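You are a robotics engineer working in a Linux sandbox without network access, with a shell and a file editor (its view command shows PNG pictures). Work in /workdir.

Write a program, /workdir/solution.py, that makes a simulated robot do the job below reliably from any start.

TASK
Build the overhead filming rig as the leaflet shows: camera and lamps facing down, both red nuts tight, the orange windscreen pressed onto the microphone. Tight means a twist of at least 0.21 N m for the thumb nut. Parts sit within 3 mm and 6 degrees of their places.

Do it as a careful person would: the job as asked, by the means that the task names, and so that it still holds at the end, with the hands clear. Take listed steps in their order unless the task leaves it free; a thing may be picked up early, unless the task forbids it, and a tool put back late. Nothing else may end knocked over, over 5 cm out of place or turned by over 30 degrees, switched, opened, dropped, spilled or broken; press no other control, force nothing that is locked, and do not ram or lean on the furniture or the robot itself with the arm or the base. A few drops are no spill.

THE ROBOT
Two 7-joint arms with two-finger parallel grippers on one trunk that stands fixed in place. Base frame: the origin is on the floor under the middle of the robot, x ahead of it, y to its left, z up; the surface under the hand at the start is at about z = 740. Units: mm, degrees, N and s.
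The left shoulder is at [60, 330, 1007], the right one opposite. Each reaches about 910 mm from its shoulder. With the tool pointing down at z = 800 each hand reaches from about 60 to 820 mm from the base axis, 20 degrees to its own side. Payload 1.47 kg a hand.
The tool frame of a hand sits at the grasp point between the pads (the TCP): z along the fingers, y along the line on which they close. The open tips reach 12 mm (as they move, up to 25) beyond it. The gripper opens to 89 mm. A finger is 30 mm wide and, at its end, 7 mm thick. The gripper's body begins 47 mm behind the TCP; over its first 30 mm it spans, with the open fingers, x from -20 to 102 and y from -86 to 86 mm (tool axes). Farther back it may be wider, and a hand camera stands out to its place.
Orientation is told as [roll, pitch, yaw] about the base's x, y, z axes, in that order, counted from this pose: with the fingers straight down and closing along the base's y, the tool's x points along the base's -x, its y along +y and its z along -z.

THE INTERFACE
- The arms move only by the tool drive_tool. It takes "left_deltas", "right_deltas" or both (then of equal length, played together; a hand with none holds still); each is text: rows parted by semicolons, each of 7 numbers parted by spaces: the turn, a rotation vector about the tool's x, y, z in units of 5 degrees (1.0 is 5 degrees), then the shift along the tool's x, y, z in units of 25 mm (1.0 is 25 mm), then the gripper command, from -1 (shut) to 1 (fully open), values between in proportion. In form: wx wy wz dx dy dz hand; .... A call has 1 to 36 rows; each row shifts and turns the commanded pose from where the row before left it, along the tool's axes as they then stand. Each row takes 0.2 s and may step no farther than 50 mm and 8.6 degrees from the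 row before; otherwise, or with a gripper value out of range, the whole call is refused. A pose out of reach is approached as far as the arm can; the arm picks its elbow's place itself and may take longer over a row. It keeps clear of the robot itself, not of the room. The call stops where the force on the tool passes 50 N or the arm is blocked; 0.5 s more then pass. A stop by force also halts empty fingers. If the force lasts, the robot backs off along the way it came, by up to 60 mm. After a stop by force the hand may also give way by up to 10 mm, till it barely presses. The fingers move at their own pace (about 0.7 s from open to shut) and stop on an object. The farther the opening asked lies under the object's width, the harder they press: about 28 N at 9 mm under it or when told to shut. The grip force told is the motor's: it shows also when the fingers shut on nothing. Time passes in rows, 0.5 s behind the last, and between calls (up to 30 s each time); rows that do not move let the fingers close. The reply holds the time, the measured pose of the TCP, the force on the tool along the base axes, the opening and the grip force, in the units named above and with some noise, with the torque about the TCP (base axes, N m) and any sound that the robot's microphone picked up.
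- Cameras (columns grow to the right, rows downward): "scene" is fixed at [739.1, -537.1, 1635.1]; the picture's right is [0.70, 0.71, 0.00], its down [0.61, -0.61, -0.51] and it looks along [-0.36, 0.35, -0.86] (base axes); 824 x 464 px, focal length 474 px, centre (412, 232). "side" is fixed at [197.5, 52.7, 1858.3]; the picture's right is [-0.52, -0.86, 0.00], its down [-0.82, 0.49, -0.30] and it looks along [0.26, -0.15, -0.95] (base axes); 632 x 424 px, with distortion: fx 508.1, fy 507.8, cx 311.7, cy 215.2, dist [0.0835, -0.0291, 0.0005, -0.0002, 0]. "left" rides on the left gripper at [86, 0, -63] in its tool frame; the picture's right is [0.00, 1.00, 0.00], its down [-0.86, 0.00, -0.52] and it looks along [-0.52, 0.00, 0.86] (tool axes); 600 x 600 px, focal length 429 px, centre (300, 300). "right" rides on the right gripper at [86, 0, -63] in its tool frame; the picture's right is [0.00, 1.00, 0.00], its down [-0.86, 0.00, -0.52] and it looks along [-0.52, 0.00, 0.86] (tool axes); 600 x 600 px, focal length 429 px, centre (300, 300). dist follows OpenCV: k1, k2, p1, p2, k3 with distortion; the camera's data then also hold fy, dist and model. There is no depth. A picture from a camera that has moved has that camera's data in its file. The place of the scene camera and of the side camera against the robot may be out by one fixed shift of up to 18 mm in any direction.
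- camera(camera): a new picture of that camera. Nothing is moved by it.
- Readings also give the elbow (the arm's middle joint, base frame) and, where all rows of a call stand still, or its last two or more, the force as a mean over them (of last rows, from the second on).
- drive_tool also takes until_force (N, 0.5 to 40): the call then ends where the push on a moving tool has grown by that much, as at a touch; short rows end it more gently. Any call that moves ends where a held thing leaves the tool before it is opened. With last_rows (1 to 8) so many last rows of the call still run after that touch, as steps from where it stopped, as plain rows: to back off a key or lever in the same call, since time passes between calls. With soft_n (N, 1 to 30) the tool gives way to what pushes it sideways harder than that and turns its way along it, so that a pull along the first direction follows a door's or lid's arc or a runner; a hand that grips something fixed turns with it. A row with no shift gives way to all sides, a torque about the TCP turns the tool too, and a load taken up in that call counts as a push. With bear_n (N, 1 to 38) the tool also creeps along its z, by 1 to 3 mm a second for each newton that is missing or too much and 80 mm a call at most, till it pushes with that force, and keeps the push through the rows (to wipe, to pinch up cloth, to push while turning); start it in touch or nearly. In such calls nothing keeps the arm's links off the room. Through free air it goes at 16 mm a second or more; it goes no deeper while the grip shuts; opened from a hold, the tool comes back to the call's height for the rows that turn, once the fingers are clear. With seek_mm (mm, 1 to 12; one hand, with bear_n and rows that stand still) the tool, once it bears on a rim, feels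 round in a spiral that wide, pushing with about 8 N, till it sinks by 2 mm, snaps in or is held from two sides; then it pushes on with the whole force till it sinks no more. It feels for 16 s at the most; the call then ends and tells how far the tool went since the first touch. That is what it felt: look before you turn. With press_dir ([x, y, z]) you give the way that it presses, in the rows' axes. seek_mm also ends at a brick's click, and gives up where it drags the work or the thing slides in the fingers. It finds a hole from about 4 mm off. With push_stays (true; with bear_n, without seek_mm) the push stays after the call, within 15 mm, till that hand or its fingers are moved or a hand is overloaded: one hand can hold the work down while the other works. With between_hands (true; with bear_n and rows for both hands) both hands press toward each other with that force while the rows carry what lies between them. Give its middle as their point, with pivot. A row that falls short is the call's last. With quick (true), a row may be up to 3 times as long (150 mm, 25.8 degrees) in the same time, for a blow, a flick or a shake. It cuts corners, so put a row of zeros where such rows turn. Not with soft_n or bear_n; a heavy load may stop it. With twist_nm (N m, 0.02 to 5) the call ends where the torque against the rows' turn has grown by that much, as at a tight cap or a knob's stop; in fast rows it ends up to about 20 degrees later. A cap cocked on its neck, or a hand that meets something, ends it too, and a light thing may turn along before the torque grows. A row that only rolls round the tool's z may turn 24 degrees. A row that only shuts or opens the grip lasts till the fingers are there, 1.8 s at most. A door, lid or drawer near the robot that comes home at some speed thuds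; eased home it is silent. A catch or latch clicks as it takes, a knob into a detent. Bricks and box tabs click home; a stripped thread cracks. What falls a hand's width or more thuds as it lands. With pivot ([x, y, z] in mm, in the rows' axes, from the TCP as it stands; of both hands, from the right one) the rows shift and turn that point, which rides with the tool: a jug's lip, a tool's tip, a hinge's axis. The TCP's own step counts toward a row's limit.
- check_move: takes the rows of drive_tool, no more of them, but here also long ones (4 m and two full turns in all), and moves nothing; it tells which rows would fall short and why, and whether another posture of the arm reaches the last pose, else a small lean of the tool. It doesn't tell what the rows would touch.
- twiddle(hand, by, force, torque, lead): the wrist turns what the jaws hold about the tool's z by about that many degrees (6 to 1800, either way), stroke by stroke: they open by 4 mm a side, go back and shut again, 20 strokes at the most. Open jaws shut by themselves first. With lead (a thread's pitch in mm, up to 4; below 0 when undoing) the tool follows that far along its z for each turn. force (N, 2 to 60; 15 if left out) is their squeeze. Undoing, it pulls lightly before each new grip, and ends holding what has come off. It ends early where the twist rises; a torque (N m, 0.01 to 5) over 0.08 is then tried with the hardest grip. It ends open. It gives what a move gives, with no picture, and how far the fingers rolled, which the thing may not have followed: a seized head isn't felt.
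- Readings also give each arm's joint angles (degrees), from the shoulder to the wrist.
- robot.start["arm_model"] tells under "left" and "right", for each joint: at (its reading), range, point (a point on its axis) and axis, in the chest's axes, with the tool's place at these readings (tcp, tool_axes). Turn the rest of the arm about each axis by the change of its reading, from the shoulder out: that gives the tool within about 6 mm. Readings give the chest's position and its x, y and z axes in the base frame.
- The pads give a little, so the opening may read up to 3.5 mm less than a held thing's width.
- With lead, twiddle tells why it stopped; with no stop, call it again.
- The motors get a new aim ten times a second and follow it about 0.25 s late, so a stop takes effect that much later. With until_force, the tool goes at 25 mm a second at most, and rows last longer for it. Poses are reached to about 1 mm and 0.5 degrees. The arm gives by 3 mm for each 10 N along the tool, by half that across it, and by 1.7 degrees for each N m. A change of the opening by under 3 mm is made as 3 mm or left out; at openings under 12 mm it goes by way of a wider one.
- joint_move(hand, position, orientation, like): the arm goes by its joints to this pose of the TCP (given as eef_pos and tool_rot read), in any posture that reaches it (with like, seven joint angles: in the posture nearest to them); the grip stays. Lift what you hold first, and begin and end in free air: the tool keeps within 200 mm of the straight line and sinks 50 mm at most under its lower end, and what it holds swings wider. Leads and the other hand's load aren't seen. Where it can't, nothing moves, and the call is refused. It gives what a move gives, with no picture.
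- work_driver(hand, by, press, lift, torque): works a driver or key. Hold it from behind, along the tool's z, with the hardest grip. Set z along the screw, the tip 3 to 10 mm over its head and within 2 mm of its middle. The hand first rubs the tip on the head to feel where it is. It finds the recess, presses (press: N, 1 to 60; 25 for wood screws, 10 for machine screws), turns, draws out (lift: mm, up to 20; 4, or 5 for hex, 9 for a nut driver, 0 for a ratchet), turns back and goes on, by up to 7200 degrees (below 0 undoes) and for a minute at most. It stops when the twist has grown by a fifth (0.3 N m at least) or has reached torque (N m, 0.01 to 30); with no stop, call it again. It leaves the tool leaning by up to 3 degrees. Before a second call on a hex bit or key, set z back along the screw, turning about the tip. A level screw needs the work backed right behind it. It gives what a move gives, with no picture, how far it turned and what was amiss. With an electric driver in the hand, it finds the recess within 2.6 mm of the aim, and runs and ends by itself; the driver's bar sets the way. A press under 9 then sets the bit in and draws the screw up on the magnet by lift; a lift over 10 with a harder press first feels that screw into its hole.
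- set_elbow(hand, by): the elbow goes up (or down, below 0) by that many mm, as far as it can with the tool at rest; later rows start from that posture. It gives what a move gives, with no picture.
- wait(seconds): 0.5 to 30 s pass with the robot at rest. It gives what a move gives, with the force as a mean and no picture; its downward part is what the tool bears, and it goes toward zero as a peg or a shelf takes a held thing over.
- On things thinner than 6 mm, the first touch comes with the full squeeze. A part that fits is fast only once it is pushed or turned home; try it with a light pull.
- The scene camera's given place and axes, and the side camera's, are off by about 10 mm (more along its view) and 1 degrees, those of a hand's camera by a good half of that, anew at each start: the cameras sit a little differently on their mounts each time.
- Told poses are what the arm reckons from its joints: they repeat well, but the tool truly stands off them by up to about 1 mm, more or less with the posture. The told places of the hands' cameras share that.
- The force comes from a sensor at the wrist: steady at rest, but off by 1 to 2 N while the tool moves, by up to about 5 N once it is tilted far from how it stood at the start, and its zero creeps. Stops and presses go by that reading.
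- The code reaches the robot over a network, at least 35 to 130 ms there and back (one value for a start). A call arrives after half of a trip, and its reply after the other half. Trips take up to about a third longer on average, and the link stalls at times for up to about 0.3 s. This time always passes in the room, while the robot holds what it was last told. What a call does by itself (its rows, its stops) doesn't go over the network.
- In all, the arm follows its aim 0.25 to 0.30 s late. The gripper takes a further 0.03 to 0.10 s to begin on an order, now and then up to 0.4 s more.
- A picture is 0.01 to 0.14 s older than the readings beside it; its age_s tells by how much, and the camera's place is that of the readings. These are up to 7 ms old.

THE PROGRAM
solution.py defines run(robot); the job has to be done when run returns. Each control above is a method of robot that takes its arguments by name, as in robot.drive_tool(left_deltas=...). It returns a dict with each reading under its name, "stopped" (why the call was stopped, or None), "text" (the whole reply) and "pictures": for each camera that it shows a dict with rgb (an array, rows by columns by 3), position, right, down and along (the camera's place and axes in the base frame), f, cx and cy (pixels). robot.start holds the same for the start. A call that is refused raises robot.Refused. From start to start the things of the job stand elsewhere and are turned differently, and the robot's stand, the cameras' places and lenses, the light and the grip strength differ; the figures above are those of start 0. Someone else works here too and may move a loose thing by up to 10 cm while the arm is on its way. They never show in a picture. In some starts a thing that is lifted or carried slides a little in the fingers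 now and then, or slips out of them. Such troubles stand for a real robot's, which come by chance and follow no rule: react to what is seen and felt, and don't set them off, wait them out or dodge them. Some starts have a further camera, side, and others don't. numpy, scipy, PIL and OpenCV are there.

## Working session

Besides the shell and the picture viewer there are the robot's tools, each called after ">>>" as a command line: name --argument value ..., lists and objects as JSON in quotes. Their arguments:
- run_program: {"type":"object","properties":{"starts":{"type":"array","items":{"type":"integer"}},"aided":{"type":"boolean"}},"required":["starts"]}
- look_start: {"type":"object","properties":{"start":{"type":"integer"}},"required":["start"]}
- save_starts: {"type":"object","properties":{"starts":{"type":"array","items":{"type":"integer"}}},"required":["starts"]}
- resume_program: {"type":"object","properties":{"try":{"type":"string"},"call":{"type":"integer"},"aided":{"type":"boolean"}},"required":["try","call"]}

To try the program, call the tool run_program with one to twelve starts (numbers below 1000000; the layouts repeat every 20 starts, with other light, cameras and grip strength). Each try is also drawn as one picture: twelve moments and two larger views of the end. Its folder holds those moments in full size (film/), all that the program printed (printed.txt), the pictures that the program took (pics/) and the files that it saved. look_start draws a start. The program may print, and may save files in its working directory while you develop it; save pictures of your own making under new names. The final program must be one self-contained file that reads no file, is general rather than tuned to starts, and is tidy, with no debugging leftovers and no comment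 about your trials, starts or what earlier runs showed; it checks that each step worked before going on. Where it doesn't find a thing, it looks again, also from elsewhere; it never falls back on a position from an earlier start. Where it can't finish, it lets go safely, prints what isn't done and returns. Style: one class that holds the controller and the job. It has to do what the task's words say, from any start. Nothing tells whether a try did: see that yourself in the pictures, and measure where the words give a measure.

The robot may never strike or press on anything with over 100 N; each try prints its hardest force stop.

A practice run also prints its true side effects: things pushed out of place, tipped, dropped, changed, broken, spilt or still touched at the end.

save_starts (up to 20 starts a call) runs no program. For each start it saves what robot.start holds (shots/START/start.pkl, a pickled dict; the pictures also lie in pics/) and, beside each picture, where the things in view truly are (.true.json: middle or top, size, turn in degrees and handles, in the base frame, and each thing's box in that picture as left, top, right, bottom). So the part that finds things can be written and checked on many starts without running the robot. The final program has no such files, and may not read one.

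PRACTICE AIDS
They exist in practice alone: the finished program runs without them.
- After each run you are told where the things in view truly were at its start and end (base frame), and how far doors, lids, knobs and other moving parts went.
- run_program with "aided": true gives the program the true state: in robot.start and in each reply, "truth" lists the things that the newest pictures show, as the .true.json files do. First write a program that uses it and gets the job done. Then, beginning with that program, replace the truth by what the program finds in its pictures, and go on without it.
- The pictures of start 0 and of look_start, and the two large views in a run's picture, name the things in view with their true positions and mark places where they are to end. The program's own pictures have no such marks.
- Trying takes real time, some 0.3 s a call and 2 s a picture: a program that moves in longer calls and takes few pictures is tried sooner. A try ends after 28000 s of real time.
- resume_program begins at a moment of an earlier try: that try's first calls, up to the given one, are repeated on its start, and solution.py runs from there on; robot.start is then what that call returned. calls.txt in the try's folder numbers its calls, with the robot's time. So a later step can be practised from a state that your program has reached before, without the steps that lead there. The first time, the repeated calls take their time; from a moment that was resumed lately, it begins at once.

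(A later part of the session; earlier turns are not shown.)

```bash
cd /workdir && ls && wc -l src/*.py dev/*.py && cat src/c_job.py
```

```text
dev
pics
runs
shots
solution.py
src
start0
v
  342 src/a_geometry.py
  257 src/b_vision.py
  538 src/c_job.py
   38 dev/base0.py
   47 dev/base1.py
    8 dev/e1.py
    8 dev/e2.py
    7 dev/e3.py
    3 dev/exp_head.py
   55 dev/fitshape.py
   30 dev/kin1.py
   21 dev/m1.py
   26 dev/m2.py
   52 dev/m3.py
   26 dev/m4.py
   67 dev/measure.py
   21 dev/mk.py
    7 dev/off.py
   25 dev/survey0.py
    9 dev/truth.py
   10 dev/view.py
   35 dev/vis.py
   77 dev/wrap.py
 1709 total
# ---------------------------------------------------------------- the job

STOCK = {
    "left": {"frame tray": 1, "bridge": 1, "post": 2, "microphone": 1, "windscreen": 1, "nut": 2},
    "right": {"camera tray": 1, "recorder": 1, "diffuser": 2, "lamp": 2, "camera": 1, "battery": 1},
}
HOLDERS = {"post": [(85, 110, 4), (20, 110, 4)], "microphone": [(85, 20, 4)]}

# Ways to hold a part: the hand's turn about the part's z, the width there, the fingertips' least height.
GRIPS = {
    "microphone": [(0, 12, 64.5)],
    "recorder": [(0, 20, 22), (90, 60, 22)],
    "windscreen": [(0, 28, 4)],
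    "post": [(0, 20, 127)],
    "bridge": [(90, 69, 9), (0, 49, 9)],
    "nut": [(0, 28, 2)],
    "diffuser": [(0, 42, 17)],
    "lamp": [(0, 40, 19)],
    "camera": [(0, 21, 31.5), (90, 43, 31.5)],
    "battery": [(0, 12, 14), (90, 34, 14)],
}

# How deep a part goes into its seat, and the push that takes it home.
FITS = {
    "microphone": (24, 12), "recorder": (16, 12), "windscreen": (17, 20), "post": (32, 12), "bridge": (18, 12),
    "nut": (10, 5), "diffuser": (16, 12), "lamp": (16, 12), "camera": (14, 12), "battery": (12, 12),
}
PITCH = 1.25
THREAD = 7.5
TWIST = 0.33


class Setback(Exception):
    """A step went wrong in a way that a new attempt may mend."""


def hold(turn, width, lowest, tilt):
    """The tool's pose on a part, leaning by tilt about the line on which the fingers close."""
    slope = np.sin(np.radians(tilt))
    aside = min(8.0, 16 * slope)
    tips = tool_pose((0, 0, lowest + (15 - aside) * slope), (0, tilt, turn))
    return Record(pose=tips @ pose((aside, 0, -finger_reach(width))), width=width, lowest=lowest, tilt=tilt)


def seat_pose(seat):
    """Where a part belongs: at an offset on one base, or midway between two."""
    if len(seat.bases) == 1:
        return seat.bases[0].pose @ pose(seat.offset)
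    first, second = (apply(base.pose, seat.offset) for base in seat.bases)
    return pose((first + second) / 2, (0, 0, np.degrees(np.arctan2(*(second - first)[1::-1]))))


def vantage(eye, target, turn, mount):
    """The tool pose that puts the camera at eye, looking at target."""
    along = unit(target - eye)
    down = unit(np.cross(along, pose(rpy=(0, 0, turn))[:3, 1]))
    camera = pose(eye)
    camera[:3, :3] = np.c_[np.cross(down, along), down, along]
    return camera @ inverse(mount)


class RigBuilder:
    """Moves one hand at a time, keeps a model of the scene and fits the parts in the leaflet's order."""

    def __init__(self, robot):
        self.robot, self.reading = robot, robot.start
        self.arms = {hand: self.describe_arm(hand) for hand in HANDS}
        self.arm = self.arms["left"]
        self.scene = []
        self.plate = None
        self.held = None

    def describe_arm(self, hand):
        start = self.robot.start
        model = start["arm_model"][hand]
        chest, tool = pose(start["chest position"]), pose(model["tcp"])
        tool[:3, :3] = Rotation.from_matrix(np.transpose(model["tool_axes"])).as_matrix()
        aim = tool_pose(start[f"{hand}_eef_pos"], start[f"{hand}_tool_rot"])
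        return Record(hand=hand, side=SIDE[hand], chest=chest, tool=tool, at=np.array(model["at"]),
                      points=np.array(model["point"]), axes=unit(np.array(model["axis"])),
                      shoulder=apply(chest, model["point"][0]), aim=aim, opening=OPEN, grey=np.ones(3),
                      mount=pose(apply(inverse(aim), start["pictures"][hand]["position"]), CAMERA_TURN),
                      rest=tool_pose((370, 400 * SIDE[hand], 1120), (0, 0, 180)))

    # ------------------------------------------------------------ moving

    def call(self, control, **arguments):
        reply = getattr(self.robot, control)(**arguments)
        self.reading = {**self.reading, **reply}
        if self.held and abs(self.sensed("gripper_width") - self.held.grasp.width) > 4:
            self.arm.aim = self.tool()
            raise Setback(f"the {self.held.kind} slipped out of the fingers")
        return reply.get("stopped")

    def sensed(self, name):
        return self.reading[f"{self.arm.hand}_{name}"]

    def tool(self):
        return tool_pose(self.sensed("eef_pos"), self.sensed("tool_rot"))

    def drive(self, path, **options):
        """Plays tool poses as rows, and tells why that stopped, if it did."""
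        arm = self.arm
        for first in range(0, len(path), 36):
            rows = []
            for goal in path[first:first + 36]:
                step = inverse(arm.aim) @ goal
                turn = Rotation.from_matrix(step[:3, :3]).as_rotvec(degrees=True)
                rows.append(" ".join(f"{x:.5f}" for x in (*turn / 5, *step[:3, 3] / 25, 2 * arm.opening / OPEN - 1)))
                arm.aim = goal
            stopped = self.call("drive_tool", **{f"{arm.hand}_deltas": "; ".join(rows)}, **options)
            if stopped or options.keys() & {"soft_n", "bear_n"}:
                arm.aim = self.tool()
            if stopped:
                return stopped
        return None

    def move(self, goal, stride=20.0, **options):
        return self.drive(straight(self.arm.aim, goal, stride), **options)

    def rise(self, height, **options):
        return self.move(shifted(self.arm.aim, height * UP), 12.0, **options)

    def align(self, goal):
        """Comes down to goal in short steps, each making up for the error left by the one before."""
        for height in (6.0, 3.0, 0.0):
            self.arm.aim = self.tool()
            path = straight(self.arm.aim, shifted(goal, height * UP), 12.0, 3.0)
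            if self.drive(path + path[-1:] * 2, until_force=10):
                return

    def set_fingers(self, opening):
        self.arm.opening = float(np.clip(opening, 0, OPEN))
        self.drive([self.arm.aim])

    def jump(self, goal):
        """Goes by the joints, which also puts the elbow on top."""
        arm = self.arm
        joints = postures(arm, [arm.aim, goal])[0]
        try:
            stopped = self.call("joint_move", hand=arm.hand, position=goal[:3, 3].tolist(),
                                orientation=tool_angles(goal).tolist(), like=joints[1].tolist())
            arm.aim = self.tool() if stopped else goal
        except self.robot.Refused:
            stopped = self.drive(sweep(arm, joints))
        if stopped:
            raise Setback("the hand was stopped on its way")

    def clearance(self, tools, opening, load=None, ignored=None):
        """For each tool pose, the room left round the hand and the points of its load."""
        scene = [thing for thing in self.scene if thing is not ignored and thing is not self.held]
        clouds = [(skin(finger_solids(opening), 6.0), 0.0), (skin(body_solids(opening), 14.0), 5.0)]
        gaps = []
        for cloud, margin in clouds + ([] if load is None else [(load, 0.0)]):
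            points = np.vstack([apply(tool, cloud) for tool in tools])
            gap = np.minimum(room(points, scene), points[:, 2] - TABLE + 3)
            gaps.append(gap.reshape(len(tools), -1).min(1) - margin)
        return np.min(gaps, 0)

    def ways_out(self, tool):
        """Joint waypoints that lift the hand from a pose and draw the arm in, each with its effort."""
        joints, strain = postures(self.arm, [shifted(tool, rise * UP) for rise in (0, 50, 110, 190, 280)])
        ways = []
        for level, lifted in enumerate(joints):
            if level == 0 or np.isfinite(strain[level]):
                tucked = np.array([lifted[0], -30, 0, 105, 0, 80, lifted[6]])
                for tuck in (0, 1, 2):
                    way = [joints[0]] + [lifted] * (level > 0) + [lifted + 0.4 * tuck * (tucked - lifted)] * (tuck > 0)
                    ways.append((level + 1.6 * tuck, way))
        return ways

    def route(self, goal):
        """Waypoints of the least roundabout way to goal that keeps well clear of the scene."""
        arm, best = self.arm, (np.inf, None)
        load = apply(self.held.in_hand, self.held.shape.surface[::3]) if self.held else None
        opening = self.sensed("gripper_width")
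        ends = np.array([arm.aim, goal])
        at_ends = self.clearance(ends, opening, load)
        pairs = itertools.product(self.ways_out(arm.aim), self.ways_out(goal))
        for (_, out), (_, back) in sorted(pairs, key=lambda pair: pair[0][0] + pair[1][0]):
            path = sweep(arm, out + back[::-1])
            from_ends = np.linalg.norm(path[:, None, :3, 3] - ends[:, :3, 3], axis=2)
            wanted = np.minimum((at_ends - 3 + 0.15 * np.maximum(from_ends - 40, 0)).min(1), 30)
            shortfall = (wanted - self.clearance(path, opening, load)).max()
            if shortfall < best[0]:
                best = shortfall, out[1:] + back[::-1]
            if shortfall <= 0:
                break
        if best[0] > 15:
            raise Setback("no clear way leads there")
        return list(linkage(arm, np.array(best[1]))[2][:-1]) + [goal]

    def travel(self, goal):
        for waypoint in self.route(goal):
            self.jump(waypoint)

    def park(self):
        if np.linalg.norm((self.arm.aim - self.arm.rest)[:3, 3]) > 5:
            self.travel(self.arm.rest)

    def use(self, hand):
        if hand != self.arm.hand:
            self.park()
            self.arm = self.arms[hand]

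    # ------------------------------------------------------------ looking

    def look(self):
        arm = self.arm
        self.call("wait", seconds=0.5)
        self.call("camera", camera=arm.hand)
        picture = self.reading["pictures"][arm.hand]
        axes = np.transpose([picture["right"], picture["down"], picture["along"]])
        tool = pose(self.sensed("eef_pos"))
        tool[:3, :3] = Rotation.from_matrix(axes).as_matrix() @ pose(rpy=CAMERA_TURN)[:3, :3].T
        image = cv2.GaussianBlur(np.asarray(picture["rgb"], np.float32), (0, 0), 0.7)
        return Record(image=image, field=edge_field(image), tool=tool, camera=tool @ arm.mount,
                      focal=picture["f"], centre=np.array([picture["cx"], picture["cy"]]) - 0.5,
                      width=self.sensed("gripper_width"), grey=arm.grey)

    def look_at(self, target, eye, turn=0.0):
        """A picture of target from eye, or from as near to it as the arm comes with ease."""
        arm, eye = self.arm, np.array(eye, float)
        out = unit((eye - arm.shoulder) * [1, 1, 0])
        eyes = [eye + shift * out - drop * UP for shift in range(-300, 250, 30) for drop in (0, 40, 80)]
        bearing = np.degrees(np.arctan2(*(eye - arm.shoulder)[1::-1]))
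        tools = [vantage(point, np.array(target, float), bearing + 180 + turn, arm.mount) for point in eyes]
        cost = postures(arm, tools)[1] + np.linalg.norm(eyes - eye, axis=1) / 200
        cost[self.clearance(tools, arm.opening) < 25] = np.inf
        if not np.isfinite(cost.min()):
            raise Setback("no place to look from is in reach")
        self.travel(tools[cost.argmin()])
        return self.look()

    def others(self, thing):
        return [other for other in self.scene if other is not thing]

    def shift_riders(self, thing, change):
        for rider in self.scene:
            if rider.base is thing:
                rider.pose = change @ rider.pose
                self.shift_riders(rider, change)

    def track(self, thing, views):
        """Updates a thing's pose from pictures; False if they do not show it about there."""
        others, before = self.others(thing), thing.pose
        tipping = {"plate": 0.0, "bridge": 2.0}.get(thing.kind, 0.7)
        spread = np.array([2, 2, 0.7, tipping, tipping, 2.0 if thing.shape.period else 0.0])
        trials = [make(thing.kind, before), make(thing.kind, before)]
        settle(trials[1], views, others, 1.5 * spread, before)
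        for trial in trials:
            refine(trial, views, others, spread, trial.pose)
        scores = [support(trial, views, others) for trial in trials]
        if max(scores) < 0.8 * thing.shape.proof:
            return False
        thing.pose = trials[int(scores[1] > scores[0] + 0.03)].pose
        self.shift_riders(thing, thing.pose @ inverse(before))
        return True

    def find_plate(self, view, centre, radius):
        plates = [make("plate", place) for place in candidates(SHAPES["plate"], [view], TABLE + 16, centre, radius, 2)]
        for plate in plates:
            refine(plate, [view], [], [8, 8, 10, 1, 1, 3], plate.pose, (10, 7, 5, 3, 2, 1.5))
        plate = max(plates, key=lambda trial: support(trial, [view], []))
        return plate if support(plate, [view], []) > 0.78 else None

    def search_plate(self):
        for x, y in ((530, 20), (480, 170), (480, -130), (640, 20)):
            view = self.look_at((x + 20, y, TABLE), (x, y + 20, 1230))
            plate = self.find_plate(view, np.array([x, y, TABLE]), 220)
            if plate:
                return plate
        raise Setback("the plate is not in sight")

    def calibrate(self):
        """Finds how the hand's camera sits, from the plate's printed frame and the fingers."""
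        arm, centre = self.arm, apply(self.plate.pose, (0, 15, 0))
        out = unit((centre - arm.shoulder) * [1, 1, 0])
        across = np.cross(UP, out)
        stripes = []
        for offset, turn in ((-30 * out + 50 * across, -75), (110 * out, 0), (-30 * out - 50 * across, 75)):
            view = self.look_at(centre, centre + offset + 340 * UP, turn)
            plate = self.find_plate(view, centre, 40)
            if not plate:
                raise Setback("the plate is no longer where it was")
            edges = seen_edges(view, plate, [])
            stripes.append(sighting(view, plate.pose, edges[edges[:, 6] > 0], 1.5))
        views = [sight.view for sight in stripes]
        mount, place, _ = hand_eye(stripes, [], arm.mount, plate.pose)
        for reach in (5, 2):
            fingers = []
            for view in views:
                view.camera, edges = view.tool @ mount, finger_edges(view.width)
                fingers.append(sighting(view, view.tool, np.c_[edges, np.zeros(len(edges))], reach))
            mount, place, miss = hand_eye(stripes, fingers, mount, place)
        if miss > 0.5:
            raise Setback("the pictures of the plate disagree")
        arm.mount, self.plate.pose = mount, place
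        field = apply(place, line((-80, 50, 0), (80, 50, 0))[:, :3])
        arm.grey = np.median(lookup(views[0].image, project(views[0], field)), 0) + 1

    def look_around(self, centre):
        side = self.arm.side
        return [self.look_at((centre[0] + dx, centre[1] + dy, TABLE), (centre[0] + ex, centre[1] + ey, 1200))
                for dx, dy, ex, ey in ((-60, 0, -110, 0), (-10, 30 * side, -20, 80 * side), (70, 0, 110, -70 * side))]

    def rough_poses(self, kind, views, centre):
        if kind == "bridge":
            return bridge_poses(views)
        if kind.endswith("tray"):
            return candidates(SHAPES[kind], views, TABLE, centre, 220, 2)
        trays = [thing for thing in self.scene if thing.kind == "frame tray"]
        held_upright = [tray.pose @ pose(holder) for tray in trays for holder in HOLDERS.get(kind, [])]
        return held_upright + candidates(SHAPES[kind], views, TABLE + 4, centre, 240, 6)

    def spot(self, kind, count, views, centre):
        """Adds up to count things of a kind to the scene, the best confirmed first."""
        model = SHAPES[kind]
        spread = np.array([8, 6, 7, 10, 4, 3] if kind == "bridge" else [2, 2, 2, 0, 0, 3 if model.period else 0], float)
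        ranked = []
        for place in self.rough_poses(kind, views, centre):
            thing = make(kind, place)
            settle(thing, views, self.scene, spread, place)
            refine(thing, views, self.scene, np.minimum(spread, 3), thing.pose)
            if has_its_colour(thing, views, self.scene):
                ranked.append((support(thing, views, self.scene), thing))
        for score, thing in sorted(ranked, key=lambda entry: -entry[0]):
            overlap = np.mean(room(apply(thing.pose, model.surface), self.scene) < -2.5)
            taken = np.mean(room(apply(thing.pose, model.tops - 3 * UP), self.scene) < -1)
            if count and score > model.proof and overlap < 0.05 and taken < 0.3:
                self.scene.append(thing)
                count -= 1

    def missing(self, stock):
        have = [thing.kind for thing in self.scene]
        return {kind: count - have.count(kind) for kind, count in stock.items() if count > have.count(kind)}

    def take_stock(self):
        """Finds the tray on this hand's side of the plate, and the parts on and around it."""
        side, stock = self.arm.side, STOCK[self.arm.hand]
        corners = apply(self.plate.pose, [(x, y, 0) for x in (-150, 150) for y in (-100, 100)])
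        centre = np.array([510, side * ((side * corners[:, 1]).max() + 170), TABLE])
        for offset in ((0, 0, 0), (30, 50 * side, 0), (-30, -30 * side, 0)):
            views = self.look_around(centre + offset)
            for kind, count in self.missing(stock).items():
                self.spot(kind, count, views, centre)
                centre = next((thing.pose[:3, 3] for thing in self.scene if thing.kind == next(iter(stock))), centre)
            if side < 0 and self.missing({"leaflet": 1}):
                self.scene += leaflet(views, self.scene)
            if not self.missing(stock):
                return

    def survey(self):
        for hand in HANDS:
            self.arm = self.arms[hand]
            self.rise(max(1120 - self.arm.aim[2, 3], 0))
        for hand in reversed(HANDS):
            self.arm = self.arms[hand]
            self.jump(self.arm.rest)
        self.plate = self.search_plate()
        self.scene.append(self.plate)
        for hand in HANDS:
            self.use(hand)
            self.calibrate()
            self.take_stock()

    # ------------------------------------------------------------ handling parts

    def best_turn(self, arm, part, place, grasp, lift):
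        """Of the turns that leave a part as it is, the one that suits the arm best, and its cost."""
        turns = [spin(turn) for turn in np.arange(0, 360, part.shape.period or 15)]
        tools = [place @ turn @ grasp.pose for turn in turns]
        cost = postures(arm, tools)[1] + postures(arm, [shifted(tool, lift * UP) for tool in tools])[1]
        for k in np.flatnonzero(np.isfinite(cost)):
            way = [shifted(tools[k], height * UP) for height in (3, lift / 2, lift)]
            gap = self.clearance(way, grasp.width + 12, ignored=part)
            cost[k] += np.inf if gap.min() < 2 else (np.maximum(1 - gap / (4, 12, 15), 0) ** 2).sum()
        return cost.min(), turns[cost.argmin()]

    def plan(self, part, seat):
        """The hand and the hold with which the part can be both taken and fitted."""
        best = np.inf, None, None
        for tilt in (0, 8, 16, 23, 30, 37, 44):
            for arm, grip in itertools.product(self.arms.values(), GRIPS[part.kind]):
                grasp = hold(*grip, tilt)
                cost = tilt / 25 + (part.kind not in STOCK[arm.hand]) + 0.3 * GRIPS[part.kind].index(grip)
                for place, lift in ((part.pose, 45), (seat_pose(seat), FITS[part.kind][0] + 25)):
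                    if cost < best[0]:
                        cost += self.best_turn(arm, part, place, grasp, lift)[0]
                if part.kind == "nut" and cost < best[0]:
                    cost += 40 / len(self.stroke(arm, part, seat_pose(seat), grasp))
                if cost < best[0]:
                    best = cost, arm.hand, grasp
        if best[1] is None:
            raise Setback(f"no hand can take the {part.kind} to its place")
        return best[1:]

    def pick(self, part, grasp):
        part.pose = part.pose @ self.best_turn(self.arm, part, part.pose, grasp, 45)[1]
        lift = max(45, part.shape.top - grasp.lowest + 15)
        self.set_fingers(grasp.width + 12)
        self.travel(shifted(part.pose @ grasp.pose, lift * UP))
        if not self.track(part, [self.look()]):
            self.scene = self.others(part)
            raise Setback(f"the {part.kind} is no longer where it was")
        goal = part.pose @ grasp.pose
        self.move(shifted(goal, (lift - 10) * UP))
        if self.move(shifted(goal, 6 * UP), 5.0, until_force=8):
            self.rise(lift)
            raise Setback(f"the fingers met something by the {part.kind}")
        self.align(goal)
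        self.set_fingers(0)
        if abs(self.sensed("gripper_width") - grasp.width) > 3.5:
            self.set_fingers(grasp.width + 12)
            self.rise(lift)
            raise Setback(f"the fingers missed the {part.kind}")
        part.in_hand, clear = inverse(grasp.pose), part.pose[2, 3] + 40
        part.grasp, part.base, self.held = grasp, None, part
        self.rise(40)
        self.check_hold(self.look())
        if part.pose[2, 3] < clear - 4:
            self.rise(clear - part.pose[2, 3])

    def check_hold(self, view):
        """Measures how the part sits between the fingers."""
        part = self.held
        part.pose, score = held_pose(part.kind, view.tool @ part.in_hand, view, self.others(part))
        part.in_hand = inverse(view.tool) @ part.pose
        return score

    def bring(self, seat):
        """Carries the held part over its seat, measures both, and gives the part's pose when home."""
        part, lift = self.held, FITS[self.held.kind][0] + 28
        part.grasp.pose = inverse(part.in_hand)
        turn = self.best_turn(self.arm, part, seat_pose(seat), part.grasp, lift)[1]
        home = seat_pose(seat) @ turn @ part.grasp.pose
        self.travel(shifted(home, lift * UP - 25 * unit(home[:3, 0] * [1, 1, 0])))
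        view = self.look()
        self.check_hold(view)
        for base in [self.plate] + [base for base in seat.bases if base is not self.plate]:
            self.track(base, [view])
        return seat_pose(seat) @ turn

    def shortfall(self, goal):
        """How far the held part stands above where it should stop."""
        return (self.tool() @ self.held.in_hand)[2, 3] - goal[2, 3] - THREAD * (self.held.kind == "nut")

    def insert(self, seat):
        """Puts the held part in its seat, feeling round for it if it lands on the rim."""
        part = self.held
        depth, push = FITS[part.kind]
        for reach in (4, 6, 8):
            goal = self.bring(seat)
            home = goal @ inverse(part.in_hand)
            self.align(shifted(home, (depth + 3) * UP))
            self.move(shifted(home, -6 * UP), 3.0, until_force=push, soft_n=3)
            if self.shortfall(goal) > 2:
                self.check_hold(self.look())
            if self.shortfall(goal) > 2:
                self.drive([self.arm.aim] * 8, bear_n=max(push, 9), seek_mm=reach, press_dir=(-home[2, :3]).tolist())
            if self.shortfall(goal) <= 2:
                return
            self.rise(depth + 28 - self.shortfall(goal), soft_n=5)
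        raise Setback(f"the {part.kind} does not go into its seat")

    def stroke(self, arm, nut, place, grasp):
        """The run of clockwise turns round a nut, in degrees, that the arm passes with ease."""
        turns = np.arange(0, 360, 8)
        tools = [place @ spin(-turn) @ grasp.pose for turn in turns]
        easy = (postures(arm, tools)[1] < 1.2) & (self.clearance(tools, grasp.width + 10, ignored=nut) > 1)
        runs = itertools.groupby(zip(np.r_[turns - 360, turns], np.tile(easy, 2)), key=lambda entry: entry[1])
        runs = [[turn for turn, _ in run] for good, run in runs if good]
        return max(runs, key=lambda run: (0 in run, len(run)), default=[0])

    def tighten(self, seat):
        """Screws the held nut down stroke by stroke, until two slow turns in a row meet the full twist."""
        nut, self.held = self.held, None
        place, floor = self.tool() @ nut.in_hand, seat_pose(seat)[2, 3]
        axis, grasp = pose(place[:3, 3], (0, 0, heading(place))), hold(*GRIPS["nut"][0], nut.grasp.tilt)
        turns = np.array(self.stroke(self.arm, nut, axis, grasp))
        self.drive([axis @ spin(-turn) @ inverse(axis) @ self.arm.aim for turn in turns[turns > 0]], twist_nm=0.15)
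        turned, pace, stops, twist = max(turns[-1], 0), 8 if grasp.tilt else 24, 0, TWIST
        for _ in range(int(4500 / max(np.ptp(turns), 60))):
            self.set_fingers(grasp.width + 10)
            axis[2, 3] = max(place[2, 3] - PITCH * turned / 360, floor)
            now = wrap(-heading(inverse(axis) @ self.arm.aim @ inverse(grasp.pose)) - turns.mean()) + turns.mean()
            self.move(axis @ spin(-now) @ grasp.pose)
            back = np.linspace(now, turns[0], int(abs(now - turns[0]) / pace) + 2)
            self.drive([axis @ spin(-turn) @ grasp.pose for turn in back[1:]])
            self.set_fingers(0)
            if abs(self.sensed("gripper_width") - grasp.width) > 3.5:
                raise Setback("the nut is no longer on its stud")
            ahead = np.arange(turns[0], turns[-1] + 1, 2 if stops else pace)[1:37]
            stopped = self.drive([axis @ spin(-turn) @ grasp.pose for turn in ahead], twist_nm=twist if stops else 0.15)
            turned += 0 if stopped else ahead[-1] - turns[0]
            twist = max(twist - 0.02, 0.25) if stops and not stopped else twist
            stops = stops + 1 if stopped else 0
            if stops == 3:
                nut.in_hand, self.held = inverse(grasp.pose), nut
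                return
        raise Setback("the nut does not get tight")

    def release(self, base):
        part, self.held = self.held, None
        part.pose, part.base = self.tool() @ part.in_hand, base
        self.set_fingers(part.grasp.width + 12)
        self.rise(max(45, part.shape.top - part.grasp.lowest + 15))
        return self.track(part, [self.look()])

    def fit(self, kind, bases, offset):
        seat = Record(bases=bases, offset=offset)
        part = next(thing for thing in self.scene if thing.kind == kind and thing.base is None)
        hand, grasp = self.plan(part, seat)
        self.use(hand)
        self.pick(part, grasp)
        self.insert(seat)
        if kind == "nut":
            self.tighten(seat)
        self.release(bases[0])
        return part

    def far_first(self, base, offsets):
        return sorted(offsets, key=lambda offset: -apply(base.pose, offset)[0])

    def build(self):
        plate = self.plate
        microphone = self.fit("microphone", [plate], (100, -70, 0))
        self.fit("recorder", [plate], (-95, -70, 0))
        self.fit("windscreen", [microphone], (0, 0, 63))
        posts = [self.fit("post", [plate], at) for at in self.far_first(plate, [(125, 25, 0), (-125, 25, 0)])]
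        bridge = self.fit("bridge", posts, (0, 0, 160))
        for at in self.far_first(bridge, [(125, 0, 8), (-125, 0, 8)]):
            self.fit("nut", [bridge], at)
        diffusers = [self.fit("diffuser", [bridge], at) for at in self.far_first(bridge, [(70, 0, -8), (-70, 0, -8)])]
        for diffuser in diffusers:
            self.fit("lamp", [diffuser], (0, 0, 9))
        camera = self.fit("camera", [bridge], (0, 0, -6))
        self.fit("battery", [camera], (0, 0, 30))
```

```bash
cd /workdir && cat src/a_geometry.py
```

```text
"""Builds the overhead filming rig of the leaflet with both arms.

Every thing is a small set of boxes and cylinders. The same models are fitted
to the edges in the hand cameras' pictures, and keep the hands off the scene.
Poses are 4 x 4 matrices; units are mm, degrees and N.
"""
import itertools
from types import SimpleNamespace as Record

import cv2
import numpy as np
from scipy.optimize import least_squares
from scipy.spatial.transform import Rotation

HANDS = ("left", "right")
SIDE = {"left": 1, "right": -1}
TABLE = 740.0
OPEN = 89.0
CAMERA_TURN = (-31.13, 0, 90)
JOINTS_LOW = np.array([-100, -48, -1, 40, -110, 18, -155])
JOINTS_HIGH = np.array([100, 100, 1, 168, 110, 150, 155])
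JOINTS_EASY = np.array([10, 15, 0.1, 25, 30, 15, 70])
UP = np.array([0.0, 0.0, 1.0])


# ---------------------------------------------------------------- geometry

def pose(position=(0, 0, 0), rpy=(0, 0, 0)):
    matrix = np.eye(4)
    matrix[:3, :3] = Rotation.from_euler("xyz", rpy, degrees=True).as_matrix()
    matrix[:3, 3] = position
    return matrix


def spin(turn):
    return pose(rpy=(0, 0, turn))


FINGERS_DOWN = pose(rpy=(0, 180, 0))


def tool_pose(position, rpy):
    return pose(position, rpy) @ FINGERS_DOWN


def tool_angles(tool):
    return Rotation.from_matrix((tool @ FINGERS_DOWN)[:3, :3]).as_euler("xyz", degrees=True)


def inverse(matrix):
    return np.linalg.inv(matrix)


def apply(matrix, points):
    return np.asarray(points, float) @ matrix[:3, :3].T + matrix[:3, 3]


def shifted(matrix, by):
    return pose(by) @ matrix


def nudged(matrix, step, frame):
    """The pose after a shift and a rotation vector along and about the axes of frame."""
    change = pose(step[:3])
    change[:3, :3] = Rotation.from_rotvec(step[3:], degrees=True).as_matrix()
    return frame @ change @ inverse(frame) @ matrix


def unit(vectors):
    return vectors / np.maximum(np.linalg.norm(vectors, axis=-1, keepdims=True), 1e-9)


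def wrap(angle, period=360.0):
    return (angle + period / 2) % period - period / 2


def heading(matrix):
    return np.degrees(np.arctan2(matrix[1, 0], matrix[0, 0]))


def lean(matrix):
    return np.degrees(np.arccos(np.clip(matrix[2, 2], -1, 1)))


def box(a, b, low, high, x=0.0, y=0.0, hole=None, drawn=True):
    return Record(round=False, centre=np.array([x, y, (low + high) / 2]),
                  half=np.array([a, b, (high - low) / 2]), hole=hole, drawn=drawn)


def rod(r, low, high, x=0.0, y=0.0, hole=None, drawn=True):
    return Record(round=True, centre=np.array([x, y, (low + high) / 2]),
                  half=np.array([r, r, (high - low) / 2]), hole=hole and (hole, hole), drawn=drawn)


def line(start, end):
    """An edge as rows of a point and its tangent."""
    start, end = np.array(start, float), np.array(end, float)
    length = np.linalg.norm(end - start)
    inset = min(1.5 / length, 0.3)
    along = np.linspace(inset, 1 - inset, int(np.clip(length / 2.5, 2, 28)))[:, None]
    return np.hstack([start + (end - start) * along, np.tile(unit(end - start), (len(along), 1))])


def rectangle(a, b, z, x=0.0, y=0.0):
    corners = [(x - a, y - b, z), (x + a, y - b, z), (x + a, y + b, z), (x - a, y + b, z)]
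    return np.vstack([line(corners[i - 1], corners[i]) for i in range(4)])


def circle(r, z, x=0.0, y=0.0):
    t = np.linspace(0, 2 * np.pi, int(np.clip(r * 3, 16, 48)), endpoint=False)
    return np.c_[x + r * np.cos(t), y + r * np.sin(t), z + 0 * t, -np.sin(t), np.cos(t), 0 * t]


def sharp_edges(solid):
    (x, y, z), (a, b, h) = solid.centre, solid.half
    if solid.round:
        edges = [circle(a, z + h, x, y), circle(a, z - h, x, y)]
        return edges + ([circle(solid.hole[0], z + h, x, y)] if solid.hole else [])
    edges = [rectangle(a, b, z + h, x, y), rectangle(a, b, z - h, x, y)]
    edges += [line((x + i, y + j, z - h), (x + i, y + j, z + h)) for i in (-a, a) for j in (-b, b)]
    return edges + ([rectangle(*solid.hole, z + h, x, y)] if solid.hole else [])


def outline(shape, eye):
    """All edges of a shape, with its cylinders' flanks as they show from eye."""
    edges = [shape.edges]
    for solid in shape.solids:
        offset = eye[:2] - solid.centre[:2]
        r, _, h = solid.half
        if solid.round and solid.drawn and h > 2 and np.hypot(*offset) > 1.5 * r:
            towards, aside = np.arctan2(offset[1], offset[0]), np.arccos(r / np.hypot(*offset))
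            for t in (towards - aside, towards + aside):
                middle = solid.centre + [r * np.cos(t), r * np.sin(t), 0]
                edges.append(line(middle - h * UP, middle + h * UP))
    return np.vstack(edges)


def crossing(origin, rays, half, is_round):
    """Where rays enter and leave an endless upright prism."""
    if is_round:
        a = (rays[:, :2] ** 2).sum(1) + 1e-9
        b = rays[:, :2] @ origin[:2]
        root = np.sqrt(np.maximum(b * b - a * (origin[:2] @ origin[:2] - half[0] ** 2), 0))
        return (-b - root) / a, (-b + root) / a
    first, second = (-half[:2] - origin[:2]) / rays[:, :2], (half[:2] - origin[:2]) / rays[:, :2]
    return np.minimum(first, second).max(1), np.maximum(first, second).min(1)


def hidden(solids, eye, points, swell):
    """Which points lie behind the solids, each grown by swell."""
    rays = points - eye + 1e-7
    behind = np.zeros(len(points), bool)
    for solid in solids:
        origin, half = eye - solid.centre, solid.half + swell
        enter, leave = crossing(origin, rays, half, solid.round)
        low, high = (-half[2] - origin[2]) / rays[:, 2], (half[2] - origin[2]) / rays[:, 2]
        enter = np.maximum(np.maximum(enter, np.minimum(low, high)), 0)
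        leave = np.minimum(np.minimum(leave, np.maximum(low, high)), 1)
        hit = enter < leave
        if solid.hole:
            hole_in, hole_out = crossing(origin, rays, np.array(solid.hole) - swell, solid.round)
            hit &= (hole_in > enter) | (hole_out < leave)
        behind |= hit
    return behind


def distance(solids, points):
    """Signed distance from points to the nearest solid."""
    nearest = np.full(len(points), np.inf)
    for solid in solids:
        local = np.abs(points - solid.centre)
        across = np.hypot(local[:, :1], local[:, 1:2]) if solid.round else local[:, :2]
        out = np.c_[across - solid.half[:across.shape[1]], local[:, 2] - solid.half[2]]
        gap = np.linalg.norm(np.maximum(out, 0), axis=1) + np.minimum(out.max(1), 0)
        if solid.hole:
            gap = np.maximum(gap, (np.array(solid.hole)[:across.shape[1]] - across).min(1))
        nearest = np.minimum(nearest, gap)
    return nearest


def skin(solids, spacing):
    """Points all over the solids' surfaces."""
    clouds = []
    for solid in solids:
        ticks = [np.linspace(-1, 1, int(np.ceil(2 * h / spacing)) + 1) for h in solid.half]
        grid = np.stack(np.meshgrid(*ticks), -1).reshape(-1, 3)
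        grid = grid[np.abs(grid).max(1) > 0.999]
        if solid.round:
            grid[:, :2] = unit(grid[:, :2]) * np.abs(grid[:, :2]).max(1, keepdims=True)
        clouds.append(solid.centre + grid * solid.half)
    return np.vstack(clouds)


def shape(solids, period, level, edges=(), stripes=(), tint=(0.02, -0.05), light=(-9, 9), proof=0.48):
    """A model of a thing.

    period: the turn about z that leaves it as it was, 0 if any does. level: the height of the
    edges by which it is searched for. tint and light: its colour, as tints() gives it.
    proof: the share of its edges that a picture must confirm.
    """
    edges = np.vstack([edge for solid in solids if solid.drawn for edge in sharp_edges(solid)] + list(edges))
    stripes = np.vstack([np.empty((0, 6)), *stripes])
    lines, surface, fine = np.vstack([edges, stripes]), skin(solids, 6.0), skin(solids, 2.5)
    tops = fine[(distance(solids, fine - 2 * UP) < -1.5) & (distance(solids, fine + 2 * UP) > 1.5)]
    low, high = surface.min(0), surface.max(0)
    return Record(solids=solids, period=period, edges=edges, stripes=stripes, tint=tint, light=light, proof=proof,
                  plan=lines[np.abs(lines[:, 2] - level) < 0.01],
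                  surface=surface, tops=tops[::len(tops) // 200 + 1], top=high[2],
                  middle=(low + high) / 2, half=(high - low) / 2)


def tray(fittings):
    walls = [box(120, 165, 0, 4, drawn=False), box(120, 165, 0, 16, hole=(116, 161), drawn=False)]
    return shape(walls + fittings, 360, 16, [rectangle(119, 164, 16)], proof=0.33)


SHAPES = {
    "plate": shape(
        [box(150, 100, -16, 0, drawn=False),
         box(16.4, 16.4, 0, 32, 125, 25, (10.3, 10.3), False),
         box(16.4, 16.4, 0, 32, -125, 25, (10.3, 10.3), False),
         rod(12.9, 0, 24, 100, -70, 7.4, False), box(34.6, 14.6, 0, 16, -95, -70, (30.4, 10.4), False)],
        360, 0.3,
        [rectangle(16.4, 16.4, 32, 125, 25), rectangle(16.4, 16.4, 32, -125, 25),
         circle(12.9, 24, 100, -70), rectangle(34.6, 14.6, 16, -95, -70)],
        [rectangle(93.76, 52.25, 0.3, 0, 25)]),
    "frame tray": tray([box(15, 15, 4, 29, 85, 110, (11, 11)), box(15, 15, 4, 29, 20, 110, (11, 11)),
                        rod(12, 4, 24, 85, 20, 8), box(30, 4, 4, 14, -65, 100), box(30, 4, 4, 14, -65, -100)]),
    "camera tray": tray([box(22, 11, 4, 12, 60, -105, (19, 8))]),
    "microphone": shape([rod(7, 1.5, 60.3), rod(9, 60.3, 63.1), rod(6, 63.1, 77.8), rod(4.5, 0, 80)], 0, 63.1,
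                        proof=0.33),
    "recorder": shape([box(29.5, 9.85, 1.5, 50.7), box(28.6, 8.9, 0, 52)], 180, 50.7, tint=(-0.47, -0.36)),
    "windscreen": shape([rod(13.6, 0, 25.4), rod(10, 20, 31.4), rod(5, 20, 34.4)], 0, 25.4, tint=(0.63, -0.82)),
    "post": shape([box(9.9, 9.9, 1.2, 160), rod(3.8, 160, 176.8), rod(3, 0, 178)], 90, 160),
    "bridge": shape([box(142.9, 26.8, 0, 8), box(34.5, 24.5, 8, 17.2, hole=(32.4, 22.4))], 180, 8,
                    [circle(r, 8, x) for x, r in ((-125, 4.6), (-70, 17.5), (0, 13.5), (70, 17.5), (125, 4.6))],
                    tint=(-0.55, 0.44)),
    "nut": shape([rod(14.2, 0.4, 14.8), rod(13.3, 0, 17)], 0, 17, tint=(0.95, -0.14)),
    "diffuser": shape([rod(16.9, 0, 16.2, hole=15.4, drawn=False), rod(21, 16.2, 25.2, hole=15.4)], 0, 25.2,
                      [circle(16.9, 2.5), circle(14, 23.7)], light=(0.45, 9)),
    "lamp": shape([rod(12.9, 1.5, 16.3), rod(11.4, 0, 20), rod(20, 16.3, 38.6), rod(18.9, 20, 40)], 0, 40,
                  stripes=[circle(20, z) for z in (22.4, 27.4, 32.4)], light=(-9, 0.45)),
    "camera": shape([rod(12.5, 0, 14), box(29.8, 19.8, 14, 30), box(21.4, 10.4, 30, 42, hole=(18.5, 7.5))], 180, 42),
    "battery": shape([box(16.9, 5.9, 0, 29.7)], 180, 29.7, tint=(0.24, -0.95)),
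}


def finger_reach(width):
    """How far the fingertips stand beyond the TCP at this opening."""
    return np.sqrt(55.0 ** 2 - (width / 2 - 9) ** 2) - 30.0


def finger_solids(width):
    tip, y = finger_reach(width), width / 2
    return [solid for s in (-1, 1) for solid in (
        box(15, 3.3, tip - 40, tip, y=s * (y + 3.3)),
        box(9, 3.5, tip - 40, tip - 9, y=s * (y + 10)),
        box(13, 10, tip - 56, tip - 38, y=s * (y + 10)))]


def body_solids(width):
    knuckle = 52 + 0.39 * width
    return [box(8, knuckle, -85, finger_reach(width) - 58), box(22, 50, -90, -46), box(36, 50, -150, -90),
            rod(50, -290, -150), box(18, 14, -97, -60, x=93), box(25, 6, -128, -85, x=58),
            box(14, 17, -118, -79, x=-43)]


def finger_edges(width):
    """The edges of the fingers that stand out against the background in the hand's camera."""
    tip, y = finger_reach(width) - 1.5, width / 2
    return np.vstack([edge for s in (-1, 1) for edge in (
        line((-12, s * y, tip), (12, s * y, tip)),
        line((-14.5, s * y, tip - 3), (-14.5, s * y, tip - 28)),
        line((15, s * (y + 7.7), tip - 2), (15, s * (y + 7.7), tip - 12)),
        line((15, s * (y + 3), tip), (15, s * (y + 6), tip)))])


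def make(kind, place):
    return Record(kind=kind, shape=SHAPES[kind], pose=place, base=None)


def room(points, scene, limit=40.0):
    """Distance from points to the nearest thing, up to limit."""
    nearest = np.full(len(points), limit)
    for thing in scene:
        local = apply(inverse(thing.pose), points)
        near = (np.abs(local - thing.shape.middle) < thing.shape.half + limit).all(1)
        nearest[near] = np.minimum(nearest[near], distance(thing.shape.solids, local[near]))
    return nearest


def straight(start, goal, stride, swing=6.0):
    """Poses from start to goal, at most stride mm and swing degrees apart."""
    change = inverse(start) @ goal
    step = np.r_[change[:3, 3], Rotation.from_matrix(change[:3, :3]).as_rotvec(degrees=True)]
    count = int(max(np.linalg.norm(step[:3]) / stride, np.linalg.norm(step[3:]) / swing)) + 1
    return [nudged(start, step * (k + 1) / count, start) for k in range(count)]


# ---------------------------------------------------------------- arms

def linkage(arm, joints):
    """For rows of joint angles: a point on each joint's axis, the axes and the tool's pose."""
    frames, points, axes = np.tile(arm.chest, (len(joints), 1, 1)), [], []
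    for point, axis, turns in zip(arm.points, arm.axes, (joints - arm.at).T):
        points.append(frames[:, :3, :3] @ point + frames[:, :3, 3])
        axes.append(frames[:, :3, :3] @ axis)
        steps = np.tile(np.eye(4), (len(joints), 1, 1))
        steps[:, :3, :3] = Rotation.from_rotvec(np.outer(turns, axis), degrees=True).as_matrix()
        steps[:, :3, 3] = point - steps[:, :3, :3] @ point
        frames = frames @ steps
    return np.stack(points, 1), np.stack(axes, 1), frames @ arm.tool


def postures(arm, tools):
    """Joint angles with the elbow on top for tool poses, and their strain: infinite out of reach."""
    tools = np.array(tools)
    wrist = tools[:, :3, 3] - 200 * tools[:, :3, 2] - arm.shoulder
    bearing = np.degrees(np.arctan2(wrist[:, 1], wrist[:, 0]))
    twist = wrap(np.degrees(np.arctan2(-tools[:, 0, 1], tools[:, 1, 1])) - 180 - bearing)
    joints = np.tile([0.0, 10, 0, 100, 0, 70, 0], (len(tools), 1))
    joints[:, 0], joints[:, 6] = -arm.side * bearing, arm.side * twist
    free = [0, 1, 3, 4, 5, 6]
    for _ in range(25):
        points, axes, reached = linkage(arm, joints)
        turn = Rotation.from_matrix(tools[:, :3, :3] @ reached[:, :3, :3].transpose(0, 2, 1)).as_rotvec()
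        error = np.c_[tools[:, :3, 3] - reached[:, :3, 3], 200 * turn]
        if np.abs(error).max() < 0.02:
            break
        rates = np.dstack([np.cross(axes, reached[:, None, :3, 3] - points), 200 * axes])[:, free]
        step = np.linalg.solve(rates @ rates.transpose(0, 2, 1) + 20 * np.eye(6), rates @ error[..., None])[..., 0]
        joints[:, free] += np.degrees(step) / np.maximum(np.abs(step).max(1, keepdims=True) / 0.4, 1)
    slack = np.minimum(joints - JOINTS_LOW, JOINTS_HIGH - joints)
    strain = (np.maximum(1 - slack / JOINTS_EASY, 0) ** 2).sum(1)
    return joints, np.where((slack.min(1) > 0) & (np.abs(error).max(1) < 0.5), strain, np.inf)


def sweep(arm, waypoints):
    """Tool poses close together along straight lines in joint space."""
    legs = [np.linspace(start, end, int(np.abs((end - start) * [1, 1, 1, 1, 0.6, 0.6, 0.4]).max() / 2.5) + 2)
            for start, end in zip(waypoints, waypoints[1:])]
    return linkage(arm, np.vstack(legs))[2]
```

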